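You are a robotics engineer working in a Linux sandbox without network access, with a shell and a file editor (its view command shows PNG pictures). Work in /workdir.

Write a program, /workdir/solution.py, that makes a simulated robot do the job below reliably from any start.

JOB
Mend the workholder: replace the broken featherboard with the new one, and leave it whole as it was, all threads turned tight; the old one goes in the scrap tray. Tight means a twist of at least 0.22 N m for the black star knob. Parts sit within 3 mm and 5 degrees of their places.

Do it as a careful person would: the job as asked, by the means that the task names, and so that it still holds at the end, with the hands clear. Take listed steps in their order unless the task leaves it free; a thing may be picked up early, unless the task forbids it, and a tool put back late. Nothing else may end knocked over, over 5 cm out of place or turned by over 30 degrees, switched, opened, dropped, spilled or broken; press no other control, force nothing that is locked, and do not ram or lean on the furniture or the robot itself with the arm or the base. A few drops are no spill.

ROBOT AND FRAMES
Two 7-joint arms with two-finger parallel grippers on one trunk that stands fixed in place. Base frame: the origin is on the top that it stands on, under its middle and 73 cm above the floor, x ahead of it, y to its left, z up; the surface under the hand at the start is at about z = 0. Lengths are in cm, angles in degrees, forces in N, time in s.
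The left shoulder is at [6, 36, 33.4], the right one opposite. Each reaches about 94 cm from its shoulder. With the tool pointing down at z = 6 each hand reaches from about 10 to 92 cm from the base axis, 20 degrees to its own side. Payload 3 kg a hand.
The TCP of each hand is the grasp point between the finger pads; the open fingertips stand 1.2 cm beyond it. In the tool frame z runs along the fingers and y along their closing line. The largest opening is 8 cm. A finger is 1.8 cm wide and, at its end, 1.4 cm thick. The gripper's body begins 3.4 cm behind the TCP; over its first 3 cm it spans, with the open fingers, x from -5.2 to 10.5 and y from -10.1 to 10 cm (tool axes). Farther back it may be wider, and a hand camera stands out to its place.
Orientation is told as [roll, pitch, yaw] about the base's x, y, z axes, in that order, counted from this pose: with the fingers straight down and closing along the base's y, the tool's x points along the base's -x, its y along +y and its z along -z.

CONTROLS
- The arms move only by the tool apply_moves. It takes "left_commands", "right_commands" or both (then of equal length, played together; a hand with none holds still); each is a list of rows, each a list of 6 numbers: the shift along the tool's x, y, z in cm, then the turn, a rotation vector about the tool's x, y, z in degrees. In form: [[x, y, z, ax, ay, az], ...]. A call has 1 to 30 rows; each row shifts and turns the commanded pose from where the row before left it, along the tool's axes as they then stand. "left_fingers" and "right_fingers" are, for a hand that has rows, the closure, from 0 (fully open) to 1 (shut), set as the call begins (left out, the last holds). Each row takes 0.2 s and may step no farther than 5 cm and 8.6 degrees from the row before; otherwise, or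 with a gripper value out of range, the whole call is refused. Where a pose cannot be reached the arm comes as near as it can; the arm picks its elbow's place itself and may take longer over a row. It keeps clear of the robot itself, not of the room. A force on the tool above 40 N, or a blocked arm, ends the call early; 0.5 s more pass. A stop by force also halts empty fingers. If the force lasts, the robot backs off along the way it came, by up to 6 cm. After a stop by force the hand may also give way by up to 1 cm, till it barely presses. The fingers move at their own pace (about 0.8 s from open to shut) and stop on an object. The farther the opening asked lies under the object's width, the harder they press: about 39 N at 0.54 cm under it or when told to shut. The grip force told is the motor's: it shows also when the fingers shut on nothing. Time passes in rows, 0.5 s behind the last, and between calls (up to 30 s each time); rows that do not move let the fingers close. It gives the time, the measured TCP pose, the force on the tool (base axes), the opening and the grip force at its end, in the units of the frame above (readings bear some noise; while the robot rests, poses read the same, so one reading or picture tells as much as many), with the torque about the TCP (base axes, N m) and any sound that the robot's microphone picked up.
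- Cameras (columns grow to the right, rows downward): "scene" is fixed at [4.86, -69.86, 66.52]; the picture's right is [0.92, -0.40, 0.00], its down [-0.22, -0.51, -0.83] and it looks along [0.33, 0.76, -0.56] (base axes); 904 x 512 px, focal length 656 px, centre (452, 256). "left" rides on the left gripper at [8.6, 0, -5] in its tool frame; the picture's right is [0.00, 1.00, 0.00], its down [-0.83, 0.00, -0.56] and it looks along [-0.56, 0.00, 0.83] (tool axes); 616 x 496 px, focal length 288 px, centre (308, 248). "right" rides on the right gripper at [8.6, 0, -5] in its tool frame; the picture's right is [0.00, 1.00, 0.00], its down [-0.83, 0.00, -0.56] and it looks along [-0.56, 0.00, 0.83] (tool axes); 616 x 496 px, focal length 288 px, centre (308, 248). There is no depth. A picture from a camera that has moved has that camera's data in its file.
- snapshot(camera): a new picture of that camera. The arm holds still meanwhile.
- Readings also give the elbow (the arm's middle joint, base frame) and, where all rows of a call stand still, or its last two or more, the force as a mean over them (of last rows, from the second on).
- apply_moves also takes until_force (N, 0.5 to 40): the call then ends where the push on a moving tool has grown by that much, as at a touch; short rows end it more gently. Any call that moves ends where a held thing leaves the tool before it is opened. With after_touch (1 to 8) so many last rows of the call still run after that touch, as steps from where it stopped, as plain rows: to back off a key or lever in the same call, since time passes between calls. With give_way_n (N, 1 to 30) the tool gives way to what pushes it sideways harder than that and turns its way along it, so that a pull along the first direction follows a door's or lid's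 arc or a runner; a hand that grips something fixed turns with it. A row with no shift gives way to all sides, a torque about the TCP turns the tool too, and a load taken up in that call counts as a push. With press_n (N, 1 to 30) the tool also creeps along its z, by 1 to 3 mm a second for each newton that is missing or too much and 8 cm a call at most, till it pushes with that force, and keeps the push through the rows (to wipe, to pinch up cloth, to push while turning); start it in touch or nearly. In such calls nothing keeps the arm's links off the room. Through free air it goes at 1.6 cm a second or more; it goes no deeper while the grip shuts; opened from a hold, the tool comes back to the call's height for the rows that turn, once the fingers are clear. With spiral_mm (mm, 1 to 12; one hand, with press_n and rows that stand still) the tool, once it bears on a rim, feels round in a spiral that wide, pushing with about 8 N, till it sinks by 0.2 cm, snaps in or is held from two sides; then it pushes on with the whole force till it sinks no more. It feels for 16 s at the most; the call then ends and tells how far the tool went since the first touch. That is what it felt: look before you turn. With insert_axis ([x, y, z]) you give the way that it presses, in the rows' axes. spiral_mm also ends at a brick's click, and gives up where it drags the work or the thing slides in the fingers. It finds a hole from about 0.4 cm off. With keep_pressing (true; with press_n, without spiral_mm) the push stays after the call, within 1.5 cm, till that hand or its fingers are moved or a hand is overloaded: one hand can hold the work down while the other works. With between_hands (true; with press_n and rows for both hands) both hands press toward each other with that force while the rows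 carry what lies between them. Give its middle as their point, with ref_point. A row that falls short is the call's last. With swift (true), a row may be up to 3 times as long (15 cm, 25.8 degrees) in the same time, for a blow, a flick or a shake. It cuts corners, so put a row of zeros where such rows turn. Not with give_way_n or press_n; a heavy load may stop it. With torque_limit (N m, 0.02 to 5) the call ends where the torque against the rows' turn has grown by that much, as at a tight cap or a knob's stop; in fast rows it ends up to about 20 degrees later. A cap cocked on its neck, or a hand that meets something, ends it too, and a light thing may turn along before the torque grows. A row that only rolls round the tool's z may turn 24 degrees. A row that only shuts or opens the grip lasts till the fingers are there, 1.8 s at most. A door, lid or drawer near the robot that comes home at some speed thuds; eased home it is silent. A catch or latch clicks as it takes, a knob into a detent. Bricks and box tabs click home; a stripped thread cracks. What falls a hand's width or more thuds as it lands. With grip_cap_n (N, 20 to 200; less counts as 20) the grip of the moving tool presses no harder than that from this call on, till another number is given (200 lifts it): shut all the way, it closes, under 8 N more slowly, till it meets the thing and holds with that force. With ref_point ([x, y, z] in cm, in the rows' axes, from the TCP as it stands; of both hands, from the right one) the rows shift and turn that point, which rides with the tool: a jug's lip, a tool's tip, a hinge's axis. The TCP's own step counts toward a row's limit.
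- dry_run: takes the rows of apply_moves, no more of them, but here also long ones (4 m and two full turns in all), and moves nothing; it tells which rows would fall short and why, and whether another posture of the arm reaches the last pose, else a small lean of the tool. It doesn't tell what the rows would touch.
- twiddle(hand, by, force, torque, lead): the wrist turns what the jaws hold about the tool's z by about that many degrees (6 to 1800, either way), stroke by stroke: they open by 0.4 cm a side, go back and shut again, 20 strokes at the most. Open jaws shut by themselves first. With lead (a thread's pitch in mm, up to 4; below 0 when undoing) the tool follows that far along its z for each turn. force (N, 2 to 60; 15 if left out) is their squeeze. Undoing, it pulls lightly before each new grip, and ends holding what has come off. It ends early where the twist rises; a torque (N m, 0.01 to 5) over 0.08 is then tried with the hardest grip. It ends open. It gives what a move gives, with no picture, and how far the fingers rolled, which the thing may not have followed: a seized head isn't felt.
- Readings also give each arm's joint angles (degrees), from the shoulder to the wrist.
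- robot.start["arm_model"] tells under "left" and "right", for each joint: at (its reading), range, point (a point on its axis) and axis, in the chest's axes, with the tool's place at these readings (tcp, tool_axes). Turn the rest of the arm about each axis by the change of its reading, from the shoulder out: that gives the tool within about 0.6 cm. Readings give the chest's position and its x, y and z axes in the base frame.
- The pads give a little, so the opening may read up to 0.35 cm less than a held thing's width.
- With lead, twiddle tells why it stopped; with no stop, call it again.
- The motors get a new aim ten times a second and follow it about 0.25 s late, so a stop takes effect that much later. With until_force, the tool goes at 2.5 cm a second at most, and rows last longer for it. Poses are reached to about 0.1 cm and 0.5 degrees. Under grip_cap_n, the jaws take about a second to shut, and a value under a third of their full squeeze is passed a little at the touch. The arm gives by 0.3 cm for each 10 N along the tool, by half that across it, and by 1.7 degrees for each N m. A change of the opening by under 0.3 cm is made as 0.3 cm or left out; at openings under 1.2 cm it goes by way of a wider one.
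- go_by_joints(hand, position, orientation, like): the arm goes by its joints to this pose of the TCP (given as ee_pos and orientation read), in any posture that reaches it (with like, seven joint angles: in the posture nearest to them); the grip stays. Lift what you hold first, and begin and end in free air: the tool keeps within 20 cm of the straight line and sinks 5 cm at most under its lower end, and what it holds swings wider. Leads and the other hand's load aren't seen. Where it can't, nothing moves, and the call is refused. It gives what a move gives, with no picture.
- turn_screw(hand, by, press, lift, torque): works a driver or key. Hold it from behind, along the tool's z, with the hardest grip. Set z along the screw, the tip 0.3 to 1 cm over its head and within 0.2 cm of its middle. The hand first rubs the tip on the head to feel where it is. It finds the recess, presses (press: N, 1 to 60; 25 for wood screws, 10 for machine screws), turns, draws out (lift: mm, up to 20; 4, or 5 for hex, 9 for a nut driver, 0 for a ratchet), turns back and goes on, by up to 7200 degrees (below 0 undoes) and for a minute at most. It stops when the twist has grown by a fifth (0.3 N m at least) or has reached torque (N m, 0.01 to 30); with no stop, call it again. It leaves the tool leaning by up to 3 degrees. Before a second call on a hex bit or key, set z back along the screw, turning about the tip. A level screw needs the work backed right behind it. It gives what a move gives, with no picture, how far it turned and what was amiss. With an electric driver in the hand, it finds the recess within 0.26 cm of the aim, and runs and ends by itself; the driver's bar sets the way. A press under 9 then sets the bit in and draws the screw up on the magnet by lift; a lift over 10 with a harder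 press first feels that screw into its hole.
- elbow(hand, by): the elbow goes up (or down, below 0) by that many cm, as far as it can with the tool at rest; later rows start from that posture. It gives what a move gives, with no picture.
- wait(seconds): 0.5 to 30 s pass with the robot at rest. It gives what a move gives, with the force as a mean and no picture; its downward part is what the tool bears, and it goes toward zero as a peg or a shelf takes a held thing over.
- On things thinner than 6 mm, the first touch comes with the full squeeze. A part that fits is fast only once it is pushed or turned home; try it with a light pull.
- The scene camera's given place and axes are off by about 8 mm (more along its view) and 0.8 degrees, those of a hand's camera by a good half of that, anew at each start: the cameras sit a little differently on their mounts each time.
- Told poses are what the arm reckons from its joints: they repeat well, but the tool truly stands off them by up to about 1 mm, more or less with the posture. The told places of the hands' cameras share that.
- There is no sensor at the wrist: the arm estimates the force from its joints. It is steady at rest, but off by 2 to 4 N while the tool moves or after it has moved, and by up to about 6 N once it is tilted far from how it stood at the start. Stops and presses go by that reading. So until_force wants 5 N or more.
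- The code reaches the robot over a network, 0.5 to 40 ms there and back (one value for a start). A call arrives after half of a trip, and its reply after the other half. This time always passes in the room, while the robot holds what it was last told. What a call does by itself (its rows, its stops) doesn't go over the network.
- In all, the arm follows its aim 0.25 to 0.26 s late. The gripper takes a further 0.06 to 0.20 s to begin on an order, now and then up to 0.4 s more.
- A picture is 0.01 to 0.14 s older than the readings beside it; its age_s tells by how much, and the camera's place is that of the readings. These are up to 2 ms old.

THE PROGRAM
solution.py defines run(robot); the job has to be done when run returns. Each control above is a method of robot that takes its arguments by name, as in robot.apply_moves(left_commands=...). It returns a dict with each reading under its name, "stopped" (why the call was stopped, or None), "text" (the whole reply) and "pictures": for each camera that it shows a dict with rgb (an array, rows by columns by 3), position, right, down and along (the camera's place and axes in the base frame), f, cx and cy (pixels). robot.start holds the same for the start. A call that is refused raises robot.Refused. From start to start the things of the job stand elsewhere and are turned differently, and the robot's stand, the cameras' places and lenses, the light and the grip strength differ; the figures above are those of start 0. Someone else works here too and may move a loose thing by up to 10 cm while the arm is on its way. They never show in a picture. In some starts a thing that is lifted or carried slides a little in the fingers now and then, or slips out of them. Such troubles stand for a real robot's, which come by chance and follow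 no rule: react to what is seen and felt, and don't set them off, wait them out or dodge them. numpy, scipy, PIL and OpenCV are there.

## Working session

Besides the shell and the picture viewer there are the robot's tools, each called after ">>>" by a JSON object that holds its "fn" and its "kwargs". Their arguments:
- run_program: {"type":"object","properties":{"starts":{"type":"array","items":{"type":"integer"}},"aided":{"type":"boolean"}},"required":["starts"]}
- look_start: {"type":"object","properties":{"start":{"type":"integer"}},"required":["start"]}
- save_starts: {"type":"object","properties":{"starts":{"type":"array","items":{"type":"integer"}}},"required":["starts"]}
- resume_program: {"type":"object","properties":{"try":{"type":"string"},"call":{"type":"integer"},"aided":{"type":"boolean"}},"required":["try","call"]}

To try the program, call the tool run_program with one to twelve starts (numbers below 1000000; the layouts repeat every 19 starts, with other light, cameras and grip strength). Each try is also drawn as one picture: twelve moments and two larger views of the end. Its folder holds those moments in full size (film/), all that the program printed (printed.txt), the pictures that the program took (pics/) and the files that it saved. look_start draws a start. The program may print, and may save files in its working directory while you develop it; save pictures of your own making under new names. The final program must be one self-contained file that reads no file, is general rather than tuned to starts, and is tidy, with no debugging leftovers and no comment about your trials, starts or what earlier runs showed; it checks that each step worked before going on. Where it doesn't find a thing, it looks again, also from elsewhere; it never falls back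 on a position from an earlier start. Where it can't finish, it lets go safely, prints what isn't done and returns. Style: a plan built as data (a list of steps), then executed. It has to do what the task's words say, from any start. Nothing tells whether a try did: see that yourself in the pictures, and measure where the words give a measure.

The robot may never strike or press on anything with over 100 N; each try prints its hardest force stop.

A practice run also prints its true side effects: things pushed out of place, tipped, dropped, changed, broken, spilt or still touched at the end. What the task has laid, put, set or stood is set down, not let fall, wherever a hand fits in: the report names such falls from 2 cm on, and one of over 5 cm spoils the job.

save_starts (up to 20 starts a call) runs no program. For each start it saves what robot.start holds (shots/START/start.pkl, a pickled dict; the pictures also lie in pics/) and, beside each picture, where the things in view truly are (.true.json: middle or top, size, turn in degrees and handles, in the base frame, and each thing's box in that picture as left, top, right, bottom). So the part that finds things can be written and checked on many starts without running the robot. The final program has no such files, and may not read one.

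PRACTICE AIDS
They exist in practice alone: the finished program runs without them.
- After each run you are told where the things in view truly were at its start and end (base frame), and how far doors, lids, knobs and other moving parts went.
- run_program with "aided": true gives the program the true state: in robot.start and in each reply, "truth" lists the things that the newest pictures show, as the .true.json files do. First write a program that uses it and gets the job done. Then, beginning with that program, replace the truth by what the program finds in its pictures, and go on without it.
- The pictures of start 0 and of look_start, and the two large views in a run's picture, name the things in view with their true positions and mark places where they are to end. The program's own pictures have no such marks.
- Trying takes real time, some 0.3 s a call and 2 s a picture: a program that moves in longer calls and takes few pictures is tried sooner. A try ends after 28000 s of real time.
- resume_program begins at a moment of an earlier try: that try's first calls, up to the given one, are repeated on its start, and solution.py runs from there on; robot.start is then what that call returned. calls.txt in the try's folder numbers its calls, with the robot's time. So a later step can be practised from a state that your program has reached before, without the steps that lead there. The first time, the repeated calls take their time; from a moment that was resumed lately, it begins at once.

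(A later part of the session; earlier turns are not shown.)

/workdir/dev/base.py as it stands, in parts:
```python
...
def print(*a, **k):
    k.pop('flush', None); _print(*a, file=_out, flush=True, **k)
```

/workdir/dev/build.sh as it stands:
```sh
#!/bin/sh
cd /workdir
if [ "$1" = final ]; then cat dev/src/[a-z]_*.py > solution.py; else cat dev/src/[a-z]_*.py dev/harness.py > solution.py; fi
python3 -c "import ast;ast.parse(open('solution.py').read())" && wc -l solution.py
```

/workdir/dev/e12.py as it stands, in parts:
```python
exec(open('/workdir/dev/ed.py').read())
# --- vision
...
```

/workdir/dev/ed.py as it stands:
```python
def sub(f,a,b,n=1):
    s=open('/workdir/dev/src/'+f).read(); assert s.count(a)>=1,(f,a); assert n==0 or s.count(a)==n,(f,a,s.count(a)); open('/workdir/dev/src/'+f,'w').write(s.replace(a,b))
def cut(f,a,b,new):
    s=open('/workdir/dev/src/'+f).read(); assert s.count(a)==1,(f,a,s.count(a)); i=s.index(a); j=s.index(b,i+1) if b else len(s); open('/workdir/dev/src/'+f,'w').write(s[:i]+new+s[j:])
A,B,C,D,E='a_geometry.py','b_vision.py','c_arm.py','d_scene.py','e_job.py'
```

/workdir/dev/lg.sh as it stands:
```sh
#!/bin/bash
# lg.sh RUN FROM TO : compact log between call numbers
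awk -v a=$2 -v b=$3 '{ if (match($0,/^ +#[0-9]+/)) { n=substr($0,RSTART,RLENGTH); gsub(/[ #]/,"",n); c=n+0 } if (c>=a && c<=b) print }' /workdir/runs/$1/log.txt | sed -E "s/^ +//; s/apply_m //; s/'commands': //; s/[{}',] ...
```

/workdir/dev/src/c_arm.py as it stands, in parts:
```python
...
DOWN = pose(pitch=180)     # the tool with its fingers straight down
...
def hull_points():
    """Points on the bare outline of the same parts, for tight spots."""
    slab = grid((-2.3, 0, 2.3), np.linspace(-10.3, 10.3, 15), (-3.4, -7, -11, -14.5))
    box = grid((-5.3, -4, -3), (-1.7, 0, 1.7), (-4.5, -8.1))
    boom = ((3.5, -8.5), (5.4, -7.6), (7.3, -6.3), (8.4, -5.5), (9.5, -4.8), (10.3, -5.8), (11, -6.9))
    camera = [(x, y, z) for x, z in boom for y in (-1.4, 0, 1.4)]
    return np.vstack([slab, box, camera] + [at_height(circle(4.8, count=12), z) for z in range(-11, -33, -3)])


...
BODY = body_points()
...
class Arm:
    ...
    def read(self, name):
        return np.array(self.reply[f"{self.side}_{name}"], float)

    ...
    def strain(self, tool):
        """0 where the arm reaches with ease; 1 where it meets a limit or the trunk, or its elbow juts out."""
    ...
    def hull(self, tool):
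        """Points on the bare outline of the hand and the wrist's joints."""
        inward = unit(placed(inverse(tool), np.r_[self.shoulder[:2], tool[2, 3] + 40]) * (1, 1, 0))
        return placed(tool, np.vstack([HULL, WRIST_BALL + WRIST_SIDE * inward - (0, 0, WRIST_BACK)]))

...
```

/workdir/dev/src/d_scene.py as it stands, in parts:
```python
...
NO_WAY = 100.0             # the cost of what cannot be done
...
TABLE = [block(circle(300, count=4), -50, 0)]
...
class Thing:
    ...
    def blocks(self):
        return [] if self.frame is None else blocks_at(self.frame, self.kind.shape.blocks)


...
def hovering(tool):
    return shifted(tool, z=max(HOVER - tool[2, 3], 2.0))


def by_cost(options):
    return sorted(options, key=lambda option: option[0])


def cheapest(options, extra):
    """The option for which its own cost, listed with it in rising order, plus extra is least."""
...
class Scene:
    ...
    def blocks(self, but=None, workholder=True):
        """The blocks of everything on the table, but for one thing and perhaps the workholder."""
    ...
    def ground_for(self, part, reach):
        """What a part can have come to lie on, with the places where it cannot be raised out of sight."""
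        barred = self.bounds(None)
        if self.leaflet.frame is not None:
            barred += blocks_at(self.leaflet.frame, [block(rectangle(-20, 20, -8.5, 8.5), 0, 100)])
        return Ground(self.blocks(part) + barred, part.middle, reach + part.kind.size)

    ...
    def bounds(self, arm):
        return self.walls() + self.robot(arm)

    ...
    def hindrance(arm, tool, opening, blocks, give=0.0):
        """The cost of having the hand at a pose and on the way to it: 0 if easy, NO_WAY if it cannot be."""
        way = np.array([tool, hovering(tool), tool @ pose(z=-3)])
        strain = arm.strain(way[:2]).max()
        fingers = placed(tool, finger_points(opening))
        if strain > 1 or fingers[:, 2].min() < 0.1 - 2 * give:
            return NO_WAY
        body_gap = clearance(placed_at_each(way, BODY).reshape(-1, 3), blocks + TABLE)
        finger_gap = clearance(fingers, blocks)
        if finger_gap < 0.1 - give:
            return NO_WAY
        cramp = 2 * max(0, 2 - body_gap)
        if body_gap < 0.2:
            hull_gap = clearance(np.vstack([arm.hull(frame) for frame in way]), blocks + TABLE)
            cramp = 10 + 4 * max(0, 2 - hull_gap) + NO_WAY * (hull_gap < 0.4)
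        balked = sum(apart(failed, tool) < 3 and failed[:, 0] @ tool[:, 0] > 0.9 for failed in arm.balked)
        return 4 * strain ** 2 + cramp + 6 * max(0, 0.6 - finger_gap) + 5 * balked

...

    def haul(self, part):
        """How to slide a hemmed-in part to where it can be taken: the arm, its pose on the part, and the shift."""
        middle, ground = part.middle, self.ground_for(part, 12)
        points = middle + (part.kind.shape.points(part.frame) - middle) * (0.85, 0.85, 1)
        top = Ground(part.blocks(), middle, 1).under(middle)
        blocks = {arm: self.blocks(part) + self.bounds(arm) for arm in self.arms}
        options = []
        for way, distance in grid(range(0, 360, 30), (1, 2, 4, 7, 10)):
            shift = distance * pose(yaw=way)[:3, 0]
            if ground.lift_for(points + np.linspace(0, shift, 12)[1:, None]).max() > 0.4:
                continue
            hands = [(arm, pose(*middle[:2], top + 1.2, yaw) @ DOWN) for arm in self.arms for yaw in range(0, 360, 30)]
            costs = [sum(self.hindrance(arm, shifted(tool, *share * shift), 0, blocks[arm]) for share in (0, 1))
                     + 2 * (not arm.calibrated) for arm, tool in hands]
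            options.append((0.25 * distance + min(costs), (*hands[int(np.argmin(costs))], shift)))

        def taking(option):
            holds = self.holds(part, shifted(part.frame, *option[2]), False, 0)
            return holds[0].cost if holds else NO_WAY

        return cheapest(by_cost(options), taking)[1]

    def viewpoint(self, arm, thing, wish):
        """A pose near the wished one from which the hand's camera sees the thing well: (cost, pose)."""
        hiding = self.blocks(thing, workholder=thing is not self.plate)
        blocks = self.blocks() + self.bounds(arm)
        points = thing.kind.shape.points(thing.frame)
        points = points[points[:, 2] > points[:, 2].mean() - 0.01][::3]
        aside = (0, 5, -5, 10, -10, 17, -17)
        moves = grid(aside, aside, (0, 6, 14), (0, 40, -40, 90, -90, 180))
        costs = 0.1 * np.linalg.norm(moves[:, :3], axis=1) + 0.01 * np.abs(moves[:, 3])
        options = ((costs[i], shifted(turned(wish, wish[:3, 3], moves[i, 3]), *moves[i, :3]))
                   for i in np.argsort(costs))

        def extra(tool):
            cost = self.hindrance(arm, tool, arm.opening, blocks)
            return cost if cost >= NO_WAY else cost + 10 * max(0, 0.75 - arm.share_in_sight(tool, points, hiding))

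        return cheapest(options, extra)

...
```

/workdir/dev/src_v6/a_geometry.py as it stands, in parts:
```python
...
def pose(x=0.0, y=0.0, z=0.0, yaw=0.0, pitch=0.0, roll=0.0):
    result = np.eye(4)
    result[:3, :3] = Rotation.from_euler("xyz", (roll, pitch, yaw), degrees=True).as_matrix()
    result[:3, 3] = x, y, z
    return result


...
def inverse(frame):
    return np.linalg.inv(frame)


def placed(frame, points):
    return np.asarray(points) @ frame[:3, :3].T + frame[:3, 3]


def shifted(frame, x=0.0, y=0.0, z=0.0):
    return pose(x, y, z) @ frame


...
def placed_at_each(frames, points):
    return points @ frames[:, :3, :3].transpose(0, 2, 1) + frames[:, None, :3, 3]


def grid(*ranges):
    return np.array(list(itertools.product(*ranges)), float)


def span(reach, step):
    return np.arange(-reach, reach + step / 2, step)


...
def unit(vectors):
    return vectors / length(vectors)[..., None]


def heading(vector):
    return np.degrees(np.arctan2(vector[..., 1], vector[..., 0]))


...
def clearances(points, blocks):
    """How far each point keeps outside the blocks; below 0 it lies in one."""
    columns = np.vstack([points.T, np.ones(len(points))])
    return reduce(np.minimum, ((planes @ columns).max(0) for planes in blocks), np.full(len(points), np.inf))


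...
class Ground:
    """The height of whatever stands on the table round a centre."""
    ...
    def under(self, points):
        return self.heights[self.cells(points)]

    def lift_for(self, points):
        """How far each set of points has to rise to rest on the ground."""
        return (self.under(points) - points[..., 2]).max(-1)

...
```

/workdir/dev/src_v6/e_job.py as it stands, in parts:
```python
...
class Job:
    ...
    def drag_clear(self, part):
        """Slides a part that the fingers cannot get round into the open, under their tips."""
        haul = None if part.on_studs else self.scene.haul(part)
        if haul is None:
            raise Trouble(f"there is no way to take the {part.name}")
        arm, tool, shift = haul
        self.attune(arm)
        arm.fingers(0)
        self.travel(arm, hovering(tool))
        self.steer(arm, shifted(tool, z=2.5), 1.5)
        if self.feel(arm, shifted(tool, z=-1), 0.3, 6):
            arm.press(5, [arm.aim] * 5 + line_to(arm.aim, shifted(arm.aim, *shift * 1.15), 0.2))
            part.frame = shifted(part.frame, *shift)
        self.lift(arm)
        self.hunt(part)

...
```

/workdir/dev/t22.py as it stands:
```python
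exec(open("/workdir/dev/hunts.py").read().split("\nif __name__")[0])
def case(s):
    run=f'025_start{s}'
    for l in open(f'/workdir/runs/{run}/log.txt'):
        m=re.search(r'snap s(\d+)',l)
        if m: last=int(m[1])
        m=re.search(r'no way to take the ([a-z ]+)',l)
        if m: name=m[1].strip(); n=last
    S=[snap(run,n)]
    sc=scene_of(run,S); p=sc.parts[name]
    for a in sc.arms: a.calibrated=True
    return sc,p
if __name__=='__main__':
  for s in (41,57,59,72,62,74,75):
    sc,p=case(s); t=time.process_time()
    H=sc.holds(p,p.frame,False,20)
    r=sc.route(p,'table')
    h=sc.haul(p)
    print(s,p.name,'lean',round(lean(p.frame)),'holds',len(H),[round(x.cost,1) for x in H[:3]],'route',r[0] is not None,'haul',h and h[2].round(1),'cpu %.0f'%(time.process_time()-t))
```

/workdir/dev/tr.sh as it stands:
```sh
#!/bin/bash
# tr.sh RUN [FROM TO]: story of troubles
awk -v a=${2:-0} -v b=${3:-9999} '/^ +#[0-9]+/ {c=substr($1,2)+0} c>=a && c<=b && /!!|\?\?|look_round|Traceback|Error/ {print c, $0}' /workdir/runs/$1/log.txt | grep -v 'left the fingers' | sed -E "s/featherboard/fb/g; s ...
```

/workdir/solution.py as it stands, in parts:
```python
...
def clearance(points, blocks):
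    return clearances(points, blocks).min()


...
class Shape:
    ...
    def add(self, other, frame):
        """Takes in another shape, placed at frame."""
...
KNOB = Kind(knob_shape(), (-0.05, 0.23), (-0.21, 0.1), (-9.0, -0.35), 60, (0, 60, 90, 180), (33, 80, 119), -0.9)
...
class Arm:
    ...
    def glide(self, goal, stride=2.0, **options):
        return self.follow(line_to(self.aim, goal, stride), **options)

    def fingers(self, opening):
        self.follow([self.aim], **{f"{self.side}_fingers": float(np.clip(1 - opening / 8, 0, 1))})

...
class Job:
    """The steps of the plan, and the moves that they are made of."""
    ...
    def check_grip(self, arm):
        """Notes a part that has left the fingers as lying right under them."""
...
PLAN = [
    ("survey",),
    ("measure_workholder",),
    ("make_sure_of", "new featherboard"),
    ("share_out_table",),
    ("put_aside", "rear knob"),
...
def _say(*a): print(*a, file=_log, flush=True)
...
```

```bash
cd /workdir; cat > dev/t27.py <<'E'
exec(open("/workdir/dev/t22.py").read().split("\nif __name__")[0])
sc,p=case(41)
for yaw in (90,-90):
  for tilt in (-40,-30,-20,-10,0,10,20,30):
    t=pose(*p.frame[:2,3],1.5,heading(sc.plate.frame[:,0])+yaw)@pose(pitch=tilt)@DOWN
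    a=sc.arms[1]; way=np.array([t, hovering(t), t @ pose(z=-3)]); bl=sc.blocks(p)+sc.bounds(a)
    H=np.vstack([a.hull(x) for x in way]); cl=clearances(H,bl+TABLE); k=cl.argmin()
    print(yaw,tilt,[round(b.strain(way[:2]).max(),1) for b in sc.arms],round(cl[k],2),placed(inverse(way[k//(len(H)//3)]),H[k][None])[0].round(1).tolist(),k//(len(H)//3),placed(inverse(sc.plate.frame),H[k][None])[0].round(1).tolist())
E
OMP_NUM_THREADS=1 python3 dev/t27.py | sed 's/np.float64//g'
```

```text
90 -40 [(0.1), (1.4)] -0.93 [9.5, -1.4, -4.8] 0 [7.3, 1.6, -0.9]
90 -30 [(0.0), (0.8)] -0.89 [9.5, 1.4, -4.8] 0 [4.5, 1.3, 0.9]
90 -20 [(0.0), (0.3)] -0.98 [11.0, 1.4, -6.9] 0 [4.5, -0.8, 4.2]
90 -10 [(0.0), (0.0)] -0.32 [11.0, 1.4, -6.9] 0 [4.5, -0.1, 6.4]
90 0 [(0.0), (0.0)] -0.61 [-5.3, -1.7, -4.5] 0 [7.6, 17.2, 6.0]
90 10 [(0.0), (0.0)] -1.68 [-5.3, -1.7, -4.5] 0 [7.6, 17.9, 5.0]
90 20 [(0.0), (0.0)] -2.64 [-5.3, -1.7, -4.5] 0 [7.6, 18.4, 3.9]
90 30 [(0.0), (0.0)] -3.82 [-5.3, -1.7, -8.1] 2 [7.6, 22.1, 8.5]
-90 -40 [(0.5), (0.2)] -5.69 [4.8, 0.0, -14.0] 0 [5.9, 24.6, 9.1]
-90 -30 [(0.0), (0.1)] -5.63 [7.3, 0.0, -6.3] 2 [5.9, 22.9, 5.9]
-90 -20 [(0.0), (0.1)] -6.25 [10.3, 0.0, -5.8] 2 [5.9, 24.6, 6.2]
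-90 -10 [(0.0), (0.1)] -6.36 [11.0, -0.0, -6.9] 0 [5.9, 24.0, 6.4]
-90 0 [(0.0), (0.0)] -4.6 [11.0, 1.4, -6.9] 0 [7.3, 22.9, 8.4]
-90 10 [(0.0), (0.0)] -2.66 [10.3, 1.4, -5.8] 0 [7.3, 21.1, 9.0]
-90 20 [(0.0), (0.3)] -0.9 [9.5, 1.4, -4.8] 0 [7.3, 19.2, 9.3]
-90 30 [(0.0), (0.8)] 0.58 [-5.3, -1.7, -8.1] 0 [4.2, 3.3, 5.9]
```

```bash
cd /workdir; python3 - <<'E'
exec(open('/workdir/dev/ed.py').read())
cut(D,'''    def haul(self, part):''','''    def viewpoint(self''','''    def haul(self, part):
        """How to slide a hemmed-in part to where it can be taken: the arm, its pose on the part, and the shift."""
        middle, ground, facing = part.middle, self.ground_for(part, 16), heading(self.plate.frame[:, 0])
        points = middle + (part.kind.shape.points(part.frame) - middle) * (0.85, 0.85, 1)
        top = Ground(part.blocks(), middle, 8)
        blocks = {arm: self.blocks(part) + self.bounds(arm) for arm in self.arms}
        hands = []
        for x, yaw, tilt in grid((0, 4, -4) if part.kind.size > 5 else [0], range(0, 360, 15), span(40, 10)):
            spot = middle + x * part.frame[:3, 0]
            tool = pose(*spot[:2], top.under(spot) + 1.4, facing + yaw, tilt) @ DOWN
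            hands += [(self.hindrance(arm, tool, 0, blocks[arm]) + 0.1 * abs(tilt) + 0.5 * abs(x)
                       + 2 * (not arm.calibrated), (arm, tool)) for arm in self.arms]
        hands, options = by_cost(hands)[:20], []
        for way, distance in grid(range(0, 360, 30), (1, 2, 4, 7, 10, 14)):
            shift = distance * pose(yaw=facing + way)[:3, 0]
            lifts = ground.lift_for(points + np.linspace(0, shift, 15)[:, None])
            if lifts[1:].max() < max(lifts[0], 0) + 0.4:
                cost, hand = cheapest(hands, lambda hand: max(
                    self.hindrance(hand[0], shifted(hand[1], *share * shift), 0, blocks[hand[0]]) for share in (0.5, 1)))
                options += [(0.25 * distance + cost / 2, (*hand, shift))] if hand else []

        def taking(option):
            holds = self.holds(part, shifted(part.frame, *option[2]), False, 0)
            return holds[0].cost if holds else NO_WAY

        return cheapest(by_cost(options), taking)[1]

''')
E
sed -i "s/'haul',h and h\[2\].round(1)/'haul',h and (h[0].side,round(180-lean(h[1])),(inverse(sc.plate.frame)[:3,:3]@h[2]).round(1))/" dev/t22.py; OMP_NUM_THREADS=1 python3 dev/t22.py
```

```text
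41 front washer lean 0 holds 0 [] route False haul ('left', 30, array([14., -0.,  0.])) cpu 18
57 front knob lean 89 holds 0 [] route False haul ('right', 30, array([-6.1, -3.5,  0. ])) cpu 7
59 orange featherboard lean 180 holds 0 [] route False haul None cpu 9
72 orange featherboard lean 160 holds 0 [] route False haul ('left', 10, array([-14.,   0.,  -0.])) cpu 19
62 front knob lean 58 holds 0 [] route False haul ('right', 30, array([ 7. , 12.1,  0. ])) cpu 9
74 rear knob lean 89 holds 0 [] route False haul ('right', 20, array([ 8.7,  5. , -0. ])) cpu 10
75 rear knob lean 180 holds 0 [] route False haul ('left', 10, array([-14.,   0.,   0.])) cpu 20
```

```bash
cd /workdir; python3 - <<'E'
exec(open('/workdir/dev/ed.py').read())
sub(D,'''grid(range(0, 360, 30), (1, 2, 4, 7, 10, 14)):''','''grid(range(0, 360, 10 if part.kind.size > 5 else 30), (1, 2, 4, 7, 10, 14)):''')
E
OMP_NUM_THREADS=1 python3 dev/t22.py; cat dev/harness.py | sed -n 1,80p
```

```text
41 front washer lean 0 holds 0 [] route False haul ('left', 30, array([14., -0.,  0.])) cpu 21
57 front knob lean 89 holds 0 [] route False haul ('right', 30, array([-6.1, -3.5,  0. ])) cpu 12
59 orange featherboard lean 180 holds 0 [] route False haul None cpu 24
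72 orange featherboard lean 160 holds 0 [] route False haul ('left', 10, array([-14.,   0.,  -0.])) cpu 70
62 front knob lean 58 holds 0 [] route False haul ('right', 30, array([ 7. , 12.1,  0. ])) cpu 13
74 rear knob lean 89 holds 0 [] route False haul ('right', 20, array([ 8.7,  5. , -0. ])) cpu 14
75 rear knob lean 180 holds 0 [] route False haul ('left', 10, array([-14.,   0.,   0.])) cpu 30


# ======== development harness (never in the final file)
import pickle as _pk, time as _tm, traceback as _tb
_log = open("log.txt", "w")
_n = [0, 0]
def _say(*a): print(*a, file=_log, flush=True)
def _r(x, d=2): return np.round(np.asarray(x, float), d).tolist()
def _fr(F): return None if F is None else (_r(F[:3, 3]), round(float(heading(F[:, 0])), 1), round(float(lean(F)), 1))
class _Proxy:
    def __init__(s, robot): s._r = robot; s.start = robot.start; s.Refused = robot.Refused; s.last = robot.start; s.truth = {}
    def __getattr__(s, name):
        def f(**kw):
            try: r = getattr(s._r, name)(**kw)
            except s.Refused as e: _say("!! REFUSED", name, e); raise
            _n[0] += 1
            if name == "snapshot":
                h = kw["camera"]; p = dict(r["pictures"][h]); p["rgb"] = cv2.imencode(".png", p["rgb"])[1]
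                d = {k: v for k, v in s.last.items() if k not in ("pictures", "arm_model")}; d["truth"] = r.get("truth", [])
                j = _JOB[0]; arm = next((a for a in j.arms if a.side == h), None)
                _pk.dump({"pic": p, "read": d, "hand": h, "mount": arm and arm.mount, "lens": arm and arm.lens, "held": arm and arm.part and (arm.part.name, arm.grasp),
                          "frames": {t.name: (t.frame, t.on_studs) for t in [j.scene.plate, j.scene.tray, j.scene.leaflet, *j.scene.parts.values()]}}, open("s%03d.pkl" % _n[1], "wb"))
                _say(f"    #{_n[0]} snap s{_n[1]:03d}"); _n[1] += 1
                for o in r.get("truth", []):
                    if "centre" in o:
                        key = (o["name"], *o["centre"], o["yaw"], o["tilt"])
                        if key not in s.truth: s.truth[key] = 1; _say("      T", *key)
                return r
            h = kw.get("hand") or ("left" if "left_commands" in kw else "right")
            if h + "_ee_pos" in r:
                s.last = r
                o = {k.replace(h + "_", ""): (len(v) if "commands" in k else _r(v, 0 if k == "like" else 2)) for k, v in kw.items() if k not in ("hand", "insert_axis", "orientation")}
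                _say(f"    #{_n[0]} {name[:7]} {h[0]} {o} t{r['clock']}", r[h + "_ee_pos"], r[h + "_orientation"], "F", r[h + "_wrist_force"], "Mz", r[h + "_moment"][2], "w", r[h + "_grip_width"], "q", _r(r[h + "_joint angles"], 0), ("STOP " + r["stopped"][:200]) if r["stopped"] else "")
                x = [l for l in r["text"].split("\n") if not l.startswith(("left_", "right_", "chest", "clock", "left joints", "right joints", "truth")) and l != r["stopped"] and l.strip() and l not in s.truth]
                for l in x:
                    if l.startswith("stops so"): s.truth[l] = 1
                if x: _say("      X", [l[:200] for l in x[:5]])
            return r
        return f
_JOB = [None]
def _trace(cls, name, show=lambda s, a, r: ""):
    orig = getattr(cls, name)
    def f(s, *a, **k):
        lab = name + " " + " ".join(x.name if isinstance(x, Thing) else x.side if isinstance(x, Arm) else x if isinstance(x, str) else "" for x in a)
        t = _tm.process_time()
        if name == "attempt": _JOB[0] = s; _say("==", lab, "call", _n[0])
        try: r = orig(s, *a, **k)
        except (Trouble, ValueError) as e:
            if not getattr(e, "told", 0): e.told = 1; _say("!! TROUBLE in", lab, ":", e if isinstance(e, Trouble) else _tb.format_exc())
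            raise
        if name != "attempt" and show: _say("  >", lab, show(s, a, r), "cpu %.1f" % (_tm.process_time() - t))
        return r
    setattr(cls, name, f)
_search = search
def search(views, kind, *a, **k):
    r = _search(views, kind, *a, **k); _say("      search", _fr(r[0]), round(r[1], 2)); return r
_trace(Job, "attempt")
_trace(Job, "survey", lambda s, a, r: [(t.name, _fr(t.frame)) for t in (s.scene.plate, s.scene.leaflet, s.scene.tray, s.scene.parts["new featherboard"])])
_trace(Job, "calibrate", lambda s, a, r: (_fr(a[1].frame), _r(step_between(np.eye(4), a[0].mount))))
_trace(Job, "sight", lambda s, a, r: (bool(r), _fr(a[1].frame)))
_trace(Job, "hunt", lambda s, a, r: _fr(a[0].frame))
_trace(Job, "look_in_hand", lambda s, a, r: (_r(a[0].grasp[:3, 3]), _r(step_between(DOWN, a[0].grasp)[3:], 1), round(float(lean(DOWN @ a[0].grasp)), 1)))
_trace(Scene, "route", lambda s, a, r: (r[0] and (r[0].arm.side, round(float(r[0].cost), 1), _fr(inverse(r[0].grasp) @ DOWN)), r[1] and _fr(r[1][0][1])))
_trace(Job, "remeasure", lambda s, a, r: _fr(s.scene.plate.frame))
_trace(Job, "look_round", lambda s, a, r: (round(r, 2), a[0].on_studs, _fr(a[0].frame)))
for _m in ("take", "set_down", "slide_on", "unscrew", "start_thread", "screw_down", "twist_tight", "put_aside", "scrap", "fit", "screw_on", "measure_workholder", "recover", "withdraw", "empty_hands", "unload"):
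    _trace(Job, _m, None)
_trace(Scene, "haul", lambda s, a, r: ("??", r and (r[0].side, _fr(r[1]), _r(r[2], 1))))
_by_cost = by_cost
def by_cost(options):
    r = _by_cost(options)
    if r and isinstance(r[0][1], tuple) and len(r[0][1]) == 2 and isinstance(r[0][1][1], list) and (len(r[0][1][1]) > 1 or r[0][0] > 2.5):
        _say("  ?? crossing options", len(r), "cost %.2f" % r[0][0], "legs", len(r[0][1][1]))
    return r
_run = run
def run(robot):
    try: _run(_Proxy(robot))
    except Exception:
        _say(_tb.format_exc()); print(_tb.format_exc()[-600:])
    _say("END")
```

```bash
cd /workdir; python3 - <<'E'
exec(open('/workdir/dev/ed.py').read())
sub(D,'''range(0, 360, 10 if part.kind.size > 5 else 30)''','''range(0, 360, 30)''')
E
cat > dev/inj_alley.py <<'E'

_rng = np.random.default_rng()
_dropped = set()
_take = Job.take
def _take2(self, part, target):
    was = part.on_studs
    arm = _take(self, part, target)
    if was and part.name not in _dropped and _rng.random() < (0.9 if part.kind is KNOB else 0.6):
        _dropped.add(part.name)
        sc = self.scene
        for y in np.linspace(_rng.uniform(8, 12), 5, 8):
            goal = shifted(arm.aim, *y * sc.plate.frame[:3, 1])
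            if arm.strain(goal) < 1 and clearance(arm.hull(goal), sc.leaflet.blocks()) > 1: break
        _say("!! INJECT drop", part.name, round(y))
        arm.glide(goal)
        arm.fingers(8); arm.fingers(0)
        self.check_grip(arm)
    return arm
Job.take = _take2
PLAN[:] = PLAN[:9] + PLAN[-1:]
E
dev/build.sh; cat dev/inj_alley.py >> solution.py
```

```text
2094 solution.py
```

>>> {"fn": "run_program", "kwargs": {"starts": [41,57,59,72,75,62], "aided": true}}

```text
start 41: the program ran to its end; ended at 776 s after 316 calls; force stops 0; side effects: none; picture: runs/027_start41/film.png
truly, at the start (base frame, cm): new featherboard middle [41.0, -37.4, 0.7], turned -111.0 degrees; walnut spacer middle [40.5, -4.5, 4.2], turned -90.0 degrees; orange featherboard middle [40.5, -7.9, 5.9], turned -90.0 degrees; thick brass washer middle [40.5, -0.5, 7.0], turned -90.0 degrees; thick brass washer middle [40.5, -8.5, 7.0], turned -90.0 degrees; black star knob middle [40.5, -0.5, 8.7], turned -90.0 degrees; black star knob middle [40.5, -8.5, 8.7], turned -90.0 degrees; broken featherboard middle [40.5, -7.9, 2.5], turned -90.0 degrees; featherboard leaflet middle [64.6, 4.1, 13.3], turned -93.0 degrees; scrap tray middle [34.0, 23.5, 1.5], turned -70.0 degrees
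truly, at the end (base frame, cm): new featherboard middle [41.0, -37.4, 0.7], turned -111.0 degrees; walnut spacer middle [40.5, -4.5, 4.2], turned -90.0 degrees; orange featherboard middle [24.4, -9.0, 0.7], turned -90.0 degrees; thick brass washer middle [28.5, 6.4, 0.4], turned -84.0 degrees; thick brass washer middle [30.4, -25.6, 0.4], turned -90.0 degrees; black star knob middle [40.3, 12.4, 1.4], turned -30.0 degrees; black star knob middle [18.2, 10.2, 1.4], turned -2.0 degrees; broken featherboard middle [40.5, -7.9, 2.5], turned -90.0 degrees; feather scrap top [34.0, 23.5, 0.4], turned -70.0 degrees
The workholder is mended.

start 57: the program ran to its end; ended at 1038 s after 370 calls; force stops 0; side effects: none; picture: runs/027_start57/film.png
truly, at the start (base frame, cm): new featherboard middle [20.1, -15.5, 0.7], turned 40.0 degrees; walnut spacer middle [40.5, 5.5, 4.2], turned -90.0 degrees; orange featherboard middle [40.5, 2.1, 5.9], turned -90.0 degrees; thick brass washer middle [40.5, 9.5, 7.0], turned -90.0 degrees; thick brass washer middle [40.5, 1.5, 7.0], turned -90.0 degrees; black star knob middle [40.5, 9.5, 8.7], turned -90.0 degrees; black star knob middle [40.5, 1.5, 8.7], turned -90.0 degrees; broken featherboard middle [40.5, 2.1, 2.5], turned -90.0 degrees; feather scrap top [48.2, 34.5, 0.4], turned -74.0 degrees; scrap tray middle [48.2, 34.5, 1.5], turned -74.0 degrees; featherboard leaflet middle [66.5, 2.3, 13.3], turned -92.0 degrees
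truly, at the end (base frame, cm): new featherboard middle [20.1, -15.5, 0.7], turned 40.0 degrees; walnut spacer middle [40.5, 5.5, 4.2], turned -90.0 degrees; orange featherboard middle [30.6, -34.7, 0.7], turned -90.0 degrees; thick brass washer middle [28.4, 12.6, 0.4], turned 37.0 degrees; thick brass washer middle [32.3, 20.5, 0.4], turned 98.0 degrees; black star knob middle [26.7, 26.6, 1.4], turned 1.0 degrees; black star knob middle [40.7, 20.7, 1.4], turned 31.0 degrees; broken featherboard middle [40.5, 2.1, 2.5], turned -90.0 degrees; feather scrap top [48.2, 34.5, 0.4], turned -74.0 degrees
The workholder is mended.

start 59: the program ran to its end; ended at 585 s after 251 calls; force stops 0; side effects: none; picture: runs/027_start59/film.png
truly, at the start (base frame, cm): new featherboard middle [29.2, -1.5, 0.7], turned 121.0 degrees; walnut spacer middle [35.5, 25.5, 4.2], turned -90.0 degrees; orange featherboard middle [35.5, 22.1, 5.9], turned -90.0 degrees; thick brass washer middle [35.5, 29.5, 7.0], turned -90.0 degrees; thick brass washer middle [35.5, 21.5, 7.0], turned -90.0 degrees; black star knob middle [35.5, 29.5, 8.7], turned -90.0 degrees; black star knob middle [35.5, 21.5, 8.7], turned -90.0 degrees; broken featherboard middle [35.5, 22.1, 2.5], turned -90.0 degrees; feather scrap top [36.4, 50.4, 0.4], turned -91.0 degrees; scrap tray middle [36.4, 50.4, 1.5], turned -91.0 degrees; featherboard leaflet middle [57.9, 18.5, 13.3], turned -102.0 degrees
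truly, at the end (base frame, cm): new featherboard middle [29.2, -1.5, 0.7], turned 121.0 degrees; walnut spacer middle [35.5, 25.5, 4.2], turned -90.0 degrees; orange featherboard middle [15.4, 15.6, 0.7], turned 60.0 degrees; thick brass washer middle [35.6, -17.5, 0.4], turned 82.0 degrees; thick brass washer middle [41.7, -3.6, 0.4], turned 68.0 degrees; black star knob middle [25.5, -13.5, 1.4], turned 150.0 degrees; black star knob middle [23.7, 12.5, 1.4], turned 30.0 degrees; broken featherboard middle [35.5, 22.1, 2.5], turned -90.0 degrees; feather scrap top [36.4, 50.4, 0.4], turned -91.0 degrees
The workholder is mended.

start 72: the program ran to its end; ended at 880 s after 357 calls; force stops 1, the hardest at 40 N; side effects: none; picture: runs/027_start72/film.png
truly, at the start (base frame, cm): new featherboard middle [37.3, -0.7, 0.7], turned 31.0 degrees; walnut spacer middle [40.5, 25.5, 4.2], turned -90.0 degrees; orange featherboard middle [40.5, 22.1, 5.9], turned -90.0 degrees; thick brass washer middle [40.5, 29.5, 7.0], turned -90.0 degrees; thick brass washer middle [40.5, 21.5, 7.0], turned -90.0 degrees; black star knob middle [40.5, 29.5, 8.7], turned -90.0 degrees; black star knob middle [40.5, 21.5, 8.7], turned -90.0 degrees; broken featherboard middle [40.5, 22.1, 2.5], turned -90.0 degrees; feather scrap top [30.1, 55.0, 0.4], turned -114.0 degrees; featherboard leaflet middle [65.1, 11.2, 13.3], turned -91.0 degrees; scrap tray middle [30.1, 55.0, 1.5], turned -114.0 degrees
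truly, at the end (base frame, cm): new featherboard middle [37.3, -0.7, 0.7], turned 31.0 degrees; walnut spacer middle [40.5, 25.5, 4.2], turned -90.0 degrees; orange featherboard middle [22.7, 3.9, 0.7], turned -120.0 degrees; thick brass washer middle [28.6, 22.5, 0.4], turned 90.0 degrees; thick brass washer middle [16.6, 12.2, 0.4], turned -98.0 degrees; black star knob middle [44.4, -19.5, 1.4], turned 60.0 degrees; black star knob middle [20.6, 20.6, 1.4], turned 150.0 degrees; broken featherboard middle [40.5, 22.1, 2.5], turned -90.0 degrees; feather scrap top [30.1, 55.0, 0.4], turned -114.0 degrees
The workholder is mended.

start 75: the program ran to its end; ended at 780 s after 280 calls; force stops 0; side effects: none; picture: runs/027_start75/film.png
truly, at the start (base frame, cm): new featherboard middle [26.8, -18.4, 0.7], turned -71.0 degrees; walnut spacer middle [40.5, -4.5, 4.2], turned -90.0 degrees; orange featherboard middle [40.5, -7.9, 5.9], turned -90.0 degrees; thick brass washer middle [40.5, -0.5, 7.0], turned -90.0 degrees; thick brass washer middle [40.5, -8.5, 7.0], turned -90.0 degrees; black star knob middle [40.5, -0.5, 8.7], turned -90.0 degrees; black star knob middle [40.5, -8.5, 8.7], turned -90.0 degrees; broken featherboard middle [40.5, -7.9, 2.5], turned -90.0 degrees; featherboard leaflet middle [63.7, -8.2, 13.3], turned -91.0 degrees; scrap tray middle [33.6, 19.4, 1.5], turned -114.0 degrees
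truly, at the end (base frame, cm): new featherboard middle [26.8, -18.4, 0.7], turned -71.0 degrees; walnut spacer middle [40.5, -4.5, 4.2], turned -90.0 degrees; orange featherboard middle [50.0, -7.8, 0.7], turned -88.0 degrees; thick brass washer middle [30.7, -3.5, 0.4], turned -90.0 degrees; thick brass washer middle [30.7, 8.4, 0.4], turned -98.0 degrees; black star knob middle [44.3, -35.4, 1.4], turned -91.0 degrees; black star knob middle [36.4, -31.7, 1.4], turned -149.0 degrees; broken featherboard middle [40.5, -7.9, 2.5], turned -90.0 degrees; feather scrap top [33.6, 19.4, 0.4], turned -114.0 degrees
Stopped: there is no way to take the orange featherboard. Not done: put_aside orange featherboard; withdraw

start 62: the program ran to its end; ended at 1128 s after 436 calls; force stops 0; side effects: none; picture: runs/027_start62/film.png
truly, at the start (base frame, cm): new featherboard middle [41.5, -14.9, 0.7], turned -60.0 degrees; walnut spacer middle [40.5, 20.5, 4.2], turned -90.0 degrees; orange featherboard middle [40.5, 17.1, 5.9], turned -90.0 degrees; thick brass washer middle [40.5, 24.5, 7.0], turned -90.0 degrees; thick brass washer middle [40.5, 16.5, 7.0], turned -90.0 degrees; black star knob middle [40.5, 24.5, 8.7], turned -90.0 degrees; black star knob middle [40.5, 16.5, 8.7], turned -90.0 degrees; broken featherboard middle [40.5, 17.1, 2.5], turned -90.0 degrees; feather scrap top [35.3, 40.2, 0.4], turned -68.0 degrees; featherboard leaflet middle [64.0, 26.2, 13.3], turned -90.0 degrees; scrap tray middle [35.3, 40.2, 1.5], turned -68.0 degrees
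truly, at the end (base frame, cm): new featherboard middle [41.5, -14.9, 0.7], turned -60.0 degrees; walnut spacer middle [40.5, 20.5, 4.2], turned -90.0 degrees; orange featherboard middle [26.4, 1.8, 0.7], turned -90.0 degrees; thick brass washer middle [26.3, -22.3, 0.4], turned -26.0 degrees; thick brass washer middle [30.6, 23.5, 0.4], turned -90.0 degrees; black star knob middle [12.8, 15.6, 1.4], turned 90.0 degrees; black star knob middle [24.5, 19.5, 1.4], turned 29.0 degrees; broken featherboard middle [40.5, 17.1, 2.5], turned -90.0 degrees; feather scrap top [35.3, 40.2, 0.4], turned -68.0 degrees
The workholder is mended.
```

```bash
cd /workdir; dev/build.sh; for s in 41 57 59 72 75 62; do echo == $s; N=18 W=130 dev/tr.sh 027_start$s | grep -v crossing; done
```

```text
2094 solution.py
== 41
71 INJECT drop rear knob 9
80 LR rear knob 0.73 False [48.86 -0.38 -0] 131.7 0.0
86 LR rear knob 0.73 False [48.86 -0.39 0] -108.1 0.0
157 INJECT drop front knob 11
166 LR front knob 0.77 False [49.81 -5.43 0] -113 0.0
180 LR front knob 0.64 False [50.17 -5.62 0.9] 86.6 57.9
186 LR front knob 0.66 False [50.15 -5.61 0.94] 87.4 58.4
206 LR front knob 0.69 False [28.07 8.81 0.96] -22.8 57.0
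212 LR front knob 0.68 False [28.07 8.86 0.91] -22.5 57.1
233 LR front knob 0.85 False [18.1 10.31 -0] 178.3 0.0
272 INJECT drop orange fb 11
282 LR orange fb 0.95 False [50.76 -4.38 -0] -89.9 0.0
282 > haul orange fb ?? left [50.77 -11.76 2.8] -164.9 170 [0 -14 -0]
298 LR orange fb 0.95 False [50.87 -20.28 0] -90.3 0.0
== 57
73 INJECT drop rear knob 11
82 LR rear knob 0.62 False [46.69 12.65 1.93] 86.1 90.1
88 LR rear knob 0.64 False [46.7 12.69 1.96] 85.6 90.1
109 LR rear knob 0.71 False [28.74 -29.42 0.95] -59.4 58.8
115 LR rear knob 0.73 False [28.72 -29.38 1.04] -17.8 58.8
136 LR rear knob 0.75 False [26.83 26.52 -0] 60.5 0.0
142 LR rear knob 0.74 False [26.84 26.52 -0] -119.7 0.0
211 INJECT drop rear washer 9
220 LR rear washer 0.97 False [49.88 9.37 0] -83.6 0.0
225 take rear washer table : something is in the way of the rear washer
234 LR rear washer 0.97 False [49.87 9.37 -0] 159.1 0.0
250 take rear washer table : something is in the way of the rear washer
260 LR rear washer 0.97 False [49.87 9.37 0] 142.9 0.0
303 INJECT drop orange fb 11
312 LR orange fb 0.95 False [51.89 5.46 0] -90.1 0.0
312 > haul orange fb ?? None
== 59
65 INJECT drop rear knob 11
74 LR rear knob 0.69 False [46.47 29.56 -0] 165.1 0.0
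80 LR rear knob 0.69 False [46.49 29.53 -0] 45.6 0.0
150 INJECT drop front knob 10
160 LR front knob 0.68 False [46.04 21.53 0] -132.6 0.0
166 LR front knob 0.7 False [46.04 21.53 -0] 47.4 0.0
207 INJECT drop front washer 9
216 LR front washer 0.98 False [44.47 21.45 0] 104 0.0
== 72
71 INJECT drop rear knob 10
80 LR rear knob 0.76 False [52.96 28.01 2.7] -90.7 180.0
127 REFUSED go_by_joints it found no way there; nothing moved
128 look_round rear knob : the right hand did not arrive
134 LR rear knob 0.66 False [16.89 15.84 0.93] -144.8 57.7
140 LR rear knob 0.65 False [16.89 15.83 0.95] -103 57.3
160 LR rear knob 0.76 False [44.65 -19.4 0.86] 60.6 56.1
181 LR rear knob 0.77 False [44.55 -19.55 -0] 0.1 0.0
234 INJECT drop front knob 12
244 LR front knob 0.74 False [52.62 21.64 0] -25.3 0.0
250 LR front knob 0.72 False [52.62 21.65 -0] -25.2 0.0
313 INJECT drop orange fb 11
323 LR orange fb 0.95 False [51.64 25.67 -0] -90.2 0.0
323 > haul orange fb ?? right [51.61 18.3 2.8] -0.1 150 [0 10 0]
339 LR orange fb 0.94 False [52.13 34.58 -0] -90.4 0.0
== 75
69 INJECT drop rear knob 10
79 LR rear knob 0.6 False [51.84 1.89 0.87] -47.4 56.7
85 LR rear knob 0.59 False [51.85 1.86 0.89] -3.7 57.3
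108 LR rear knob 0.79 False [44.26 -35.57 0] 29.6 0.0
161 INJECT drop front knob 12
171 LR front knob 0.75 False [52.02 -8.79 0] 125.3 0.0
177 LR front knob 0.72 False [52 -8.86 0] 125.2 0.0
231 INJECT drop orange fb 9
240 LR orange fb 0.94 False [49.85 -4.56 0] -87.9 0.0
240 > haul orange fb ?? None
240 take orange fb table : there is no way to take the orange fb
246 LR orange fb 0.94 False [49.85 -4.55 0] -87.9 0.0
246 > haul orange fb ?? None
246 take orange fb table : there is no way to take the orange fb
252 LR orange fb 0.94 False [49.84 -4.54 0] -87.9 0.0
252 > haul orange fb ?? None
252 take orange fb table : there is no way to take the orange fb
== 62
74 INJECT drop rear knob 11
83 LR rear knob 0.73 False [55.8 28.26 0.85] -89 57.8
89 LR rear knob 0.69 False [55.82 28.26 0.86] -46.3 58.8
123 LR rear knob 0.82 False [20.44 21.69 2.7] -96.3 180.0
144 LR rear knob 0.7 False [18.52 -14.48 0.92] 13.4 59.0
150 LR rear knob 0.7 False [18.46 -14.48 0.88] -28.6 59.1
171 LR rear knob 0.82 False [12.92 15.68 -0] 150 0.0
224 INJECT drop front knob 10
234 LR front knob 0.69 False [50.54 16.66 -0] 41.7 0.0
240 LR front knob 0.73 False [50.55 16.67 -0] -138.4 0.0
271 LR rear washer 0.7 True [40.38 24.59 7.84] -90.1 0.0
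277 LR rear washer 0.65 True [40.42 24.61 7.89] -90.1 0.0
291 take rear washer table : the fingers did not get the rear washer or not it alone
300 LR rear washer 0.53 False [39.85 25.02 7.88] -179.7 90.6
306 LR rear washer np.float640.44 False [39.86 25.02 7.88] 179.9 90.6
361 LR rear washer 0.62 False [26.33 -22.23 -0] -175.6 0.0
367 LR rear washer 0.61 False [26.33 -22.22 -0] -174.5 0.0
393 INJECT drop orange fb 9
```

```bash
cd /workdir; W=190 dev/lg.sh 027_start57 220 226 | grep -v search; W=190 dev/lg.sh 027_start57 247 251| grep -v search;  W=190 dev/lg.sh 027_start57 264 274| grep -v search; echo; W=150 dev/lg.sh 027_start57 312 345 | grep -E '>|!!|STOP' | head -20
```

```text
#220 snap s034
> look_round rear washer   (0.97 False ([49.88 9.37 0] -83.6 0.0))
> hunt rear washer ([49.88 9.37 0] -83.6 0.0)
> route rear washer table ((left 6.3 ([-0 -0.32 1.61] -90 15.0)) None)
#221 go_by_j l position: [49.55 9.33 13.5] like: [43 11 -12 142 -25 16 -119] t558.1 [49.55 9.31 13.46] [0.3 14.9 -173.5] F [1.3 -1.9 1.3] w 0 
#222 snap s035
> sight left rear washer  (True ([49.85 9.38 0] -83.6 0.0))
#223 l 1 fingers: 0.49 t561.5 [49.54 9.31 13.46] [0.3 14.9 -173.5] F [1.3 -2 1.3] w 4 
#224 l 6 t563.2 [48.59 9.27 5.03] [-0.1 15.3 -173.5] F [0 -2.3 0.7] w 4 
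#225 l 9 uf: 9 t565 [49.04 9.38 3.58] [0 14.9 -173.6] F [-0.9 -1.7 1.9] w 4 STOP r6 touch
!! TROUBLE in take rear washer table : something is in the way of the rear washer
#226 l 1 fingers: 0.34 t565.9 [48.99 9.32 3.57] [0 14.9 -173.6] F [-0.8 -2.2 1.9] Mz 0 w 5.29 
#247 snap s044
> sight right rear washer  (True ([49.72 9.34 -0] 159.1 0.0))
#248 r 1 fingers: 0.49 t624.6 [49.53 9.33 13.51] [-0.1 15 -170.8] F [-1.5 0 -3.6] Mz 0.35 w 4.09 
#249 r 6 t626.4 [48.53 9.12 4.99] [-0.1 15 -170.8] F [1.6 1.8 -0.6] w 4.09 
#250 r 9 uf: 9 t628.2 [48.92 9.22 3.55] [-0.1 14.8 -170.8] F [0.5 0.6 -1.1] w 4.09 STOP r6 touch
!! TROUBLE in take rear washer table : something is in the way of the rear washer
#251 r 1 fingers: 0.33 t629.1 [48.89 9.22 3.55] [-0.1 14.7 -170.7] F [0.8 0.9 -2.3] w 5.41 
#264 r 1 fingers: 0.49 t665.8 [50.21 9.38 13.47] [-0.2 15 -7.4] F [0.6 1.2 -1.6] w 4.09 
#265 r 6 t667.5 [50.95 9.08 5.01] [-0.2 15 -7.3] F [-0.3 1.8 -3.1] w 4.09 
#266 r 9 uf: 9 t669.8 [50.06 9.25 1.64] [-0.2 15 -7.4] F [-2.9 1.1 -0.5] w 4.09 
#267 r 1 fingers: 1 t670.9 [50.04 9.28 1.64] [0.3 15 -7.2] F [-2.9 1.2 -0.5] w 2.65 
#268 r 10 t673.4 [49.96 9.2 13.58] [0.3 15 -7.2] F [-0.2 1.4 -3.8] w 2.65 
#269 go_by_j r position: [28.29 12.77 13.5] like: [73 20 -5 123 -13 48 -42] t676.3 [28.29 12.72 13.47] [0.1 14.9 119.6] F [-1.4 0.8 -3.1] w 2.65 
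#270 snap s049
T thick brass washer 28.4 12.5 12.2 38 0
> look_in_hand right ([-0.01 -0.02 1.61] [-19.7 -5 149.6] 15.0)
#271 r 1 t679 [28.28 12.87 13.53] [0.2 14.9 119.5] F [-1.6 0.8 -3.9] w 2.65 
#272 r 6 t680.7 [28.29 12.85 5.12] [0.2 15 119] F [-1.9 -0.1 -1.4] w 2.65 
#273 r 6 uf: 9 t682.4 [28.24 12.81 2.29] [0.3 15.1 119] F [-0.5 0.3 -0.9] w 2.65 
#274 r 10 uf: 6 t684.3 [28.24 12.84 1.63] [0.3 15 119] F [-0.2 1.3 0] w 2.65 STOP r7 touch

> look_round orange fb   (0.95 False ([51.89 5.46 0] -90.1 0.0))
> hunt orange fb ([51.89 5.46 0] -90.1 0.0)
> route orange fb table (None None)
> haul orange fb (?? None)
!! TROUBLE in take orange fb table : there is no way to take the orange fb
> look_round orange fb   (0.95 False ([51.9 5.46 0] -90.1 0.0))
> hunt orange fb ([51.9 5.46 0] -90.1 0.0)
> route orange fb table (None None)
> haul orange fb (?? None)
!! TROUBLE in take orange fb table : there is no way to take the orange fb
> look_round orange fb   (0.96 False ([51.89 5.45 0] -90.1 0.0))
> hunt orange fb ([51.89 5.45 0] -90.1 0.0)
> route orange fb table (None None)
> haul orange fb (?? None)
!! TROUBLE in take orange fb table : there is no way to take the orange fb
> look_round orange fb   (0.95 False ([51.89 5.45 0] -90.1 0.0))
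> hunt orange fb ([51.89 5.45 0] -90.1 0.0)
> route orange fb table (None None)
> haul orange fb (?? (left ([51.88 2.08 2.8] 179.8 170.0) [0 14 0]))
#343 l 12 uf: 6 t951.7 [51.95 2.04 2.75] [-0.1 10.1 -0.1] F [1.2 -0.4 3.1] w 0 STOP r11 touch
```

```bash
cd /workdir; python3 - <<'E'
exec(open('/workdir/dev/ed.py').read())
sub(C,'''(-1.7, 0, 1.7), (-4.5, -8.1))''','''(-1.7, 0, 1.7), np.linspace(-8.1, -4.5, 6))''')
sub(C,'''np.linspace(-10.3, 10.3, 15), (-3.4, -7, -11, -14.5))''','''np.linspace(-10.3, 10.3, 15), (-3.4, -4.5, -6, -8, -11, -14.5))''')
cut(D,'''        body_gap = clearance(placed_at_each(way, BODY)''','''        balked = sum(''','''        finger_gap = clearance(fingers, blocks)
        body_gap = hull_gap = clearance(placed_at_each(way, BODY).reshape(-1, 3), blocks + TABLE)
        if body_gap < 2:
            hull_gap = clearance(np.vstack([arm.hull(frame) for frame in way]), blocks + TABLE)
        if hull_gap < 0.4 or finger_gap < 0.1 - give:
            return NO_WAY
        cramp = 2 * max(0, 2 - body_gap) if body_gap > 0.2 else 10 + 4 * max(0, 2 - hull_gap)
''')
sub(D,'''(1, 2, 4, 7, 10, 14)):''','''(1, 2, 4, 7, 10, 14, 20)):''')
sub(D,'''self.ground_for(part, 16), heading''','''self.ground_for(part, 22), heading''')
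sub(D,'''np.linspace(0, shift, 15)[:, None]''','''np.linspace(0, shift, 20)[:, None]''')
E
python3 - <<'E'
s=open('/workdir/dev/t22.py').read()
s=s.replace("run=f'025_start{s}'","run=f'025_start{s}' if s<100 else f'027_start{s-100}'")
s=s.replace("if m: name=m[1].strip(); n=last","if m: name=m[1].strip(); n=last\n        if m and s>100: break")
s=s.replace("for s in (41,57,59,72,62,74,75):","for s in [int(a) for a in sys.argv[1:]] or (41,57,59,72,62,74,75,157,175):")
open('/workdir/dev/t22.py','w').write(s)
E
export OMP_NUM_THREADS=1; python3 dev/t22.py 41 57 59 72 & python3 dev/t22.py 62 74 75 157 175; wait
```

```text
41 front washer lean 0 holds 0 [] route False haul ('left', 30, array([20., -0.,  0.])) cpu 5
57 front knob lean 89 holds 0 [] route False haul ('right', 30, array([-6.1, -3.5,  0. ])) cpu 12
59 orange featherboard lean 180 holds 0 [] route False haul None cpu 17
72 orange featherboard lean 160 holds 0 [] route False haul ('left', 10, array([-14.,   0.,  -0.])) cpu 35
62 front knob lean 58 holds 0 [] route False haul ('right', 30, array([ 7. , 12.1,  0. ])) cpu 17
74 rear knob lean 89 holds 0 [] route False haul ('right', 30, array([ 8.7,  5. , -0. ])) cpu 19
75 rear knob lean 180 holds 0 [] route False haul ('left', 10, array([-20.,   0.,   0.])) cpu 35
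157 orange featherboard lean 0 holds 0 [] route False haul ('right', 10, array([20., -0.,  0.])) cpu 39
175 orange featherboard lean 0 holds 0 [] route False haul ('right', 10, array([20., -0., -0.])) cpu 20
```

```bash
cd /workdir; python3 - <<'E'
exec(open('/workdir/dev/ed.py').read())
sub(E,'''shifted(arm.aim, *shift * 1.15)''','''shifted(arm.aim, *shift + 0.8 * unit(shift))''')
E
W=150 dev/lg.sh 027_start62 258 372 | grep -E '^>|!!|STOP|T thick' | grep -v 'search' | head -50
```

```text
> sight right rear washer  (True ([40.58 24.59 6.6] -90.1 0.0))
#264 r 12 uf: 25 t661.4 [40.63 24.6 13.49] [-0.1 -0.1 0.1] F [-0.7 -1.3 -0.5] w 0 STOP r12 the held thing left the tool; the commanded pose is now the
!! TROUBLE in take rear washer table : the rear washer left the fingers
T thick brass washer 40.5 24.7 8.3 -90 34
> look_round rear washer   (0.7 True ([40.38 24.59 7.84] -90.1 0.0))
> look_round rear washer  (0.65 True ([40.42 24.61 7.89] -90.1 0.0))
> hunt rear washer ([40.42 24.61 7.89] -90.1 0.0)
> route rear washer table ((right 0 ([-0 -0 1.35] 90 0.0)) None)
> sight right rear washer  (False ([40.73 24.79 6.96] -90.1 0.0))
> route rear washer table ((right 0 ([-0 -0 1.35] 90 0.0)) None)
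> sight right rear washer  (False ([40.4 24.52 7.82] -90.1 0.0))
> route rear washer table ((right 0 ([-0 -0 1.35] 90 0.0)) None)
> sight right rear washer  (False ([40.7 24.78 6.95] -90.1 0.0))
> route rear washer table ((right 0 ([-0 -0 1.35] 90 0.0)) None)
> sight right rear washer  (True ([40.58 24.59 6.95] -90.1 0.0))
!! TROUBLE in take rear washer table : the fingers did not get the rear washer or not it alone
T thick brass washer 40 25.5 7.9 -180 90
> look_round rear washer   (0.53 False ([39.85 25.02 7.88] -179.7 90.6))
> look_round rear washer  (np.float64(0.44) False ([39.86 25.02 7.88] 179.9 90.6))
> hunt rear washer ([39.85 25.02 7.88] -179.7 90.6)
> route rear washer table ((left 8.7 ([0.36 1.34 1.2] 75 60.0)) ([26.47 -22.38 0.49] 13.8 22.5))
T thick brass washer 26.3 -22.3 12.3 -31 22
> look_in_hand left ([-0.1 -0.09 1.72] [38.8 -51 -67.3] 60.0)
#351 l 10 uf: 6 t886.3 [27.5 -22.33 1.53] [0.1 37.7 -0.5] F [0.8 -1.5 2] w 2.5 STOP r10 touch
T thick brass washer 26.3 -22.3 0.4 -26 0
> look_round rear washer   (0.62 False ([26.33 -22.23 -0] -175.6 0.0))
> look_round rear washer  (0.61 False ([26.33 -22.22 -0] -174.5 0.0))
> hunt rear washer ([26.33 -22.22 -0] -174.5 0.0)
> route front washer table ((right 0 ([-0 -0 1.35] 90 0.0)) None)
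> sight right front washer  (True ([40.56 16.59 6.6] -90.1 0.0))
```

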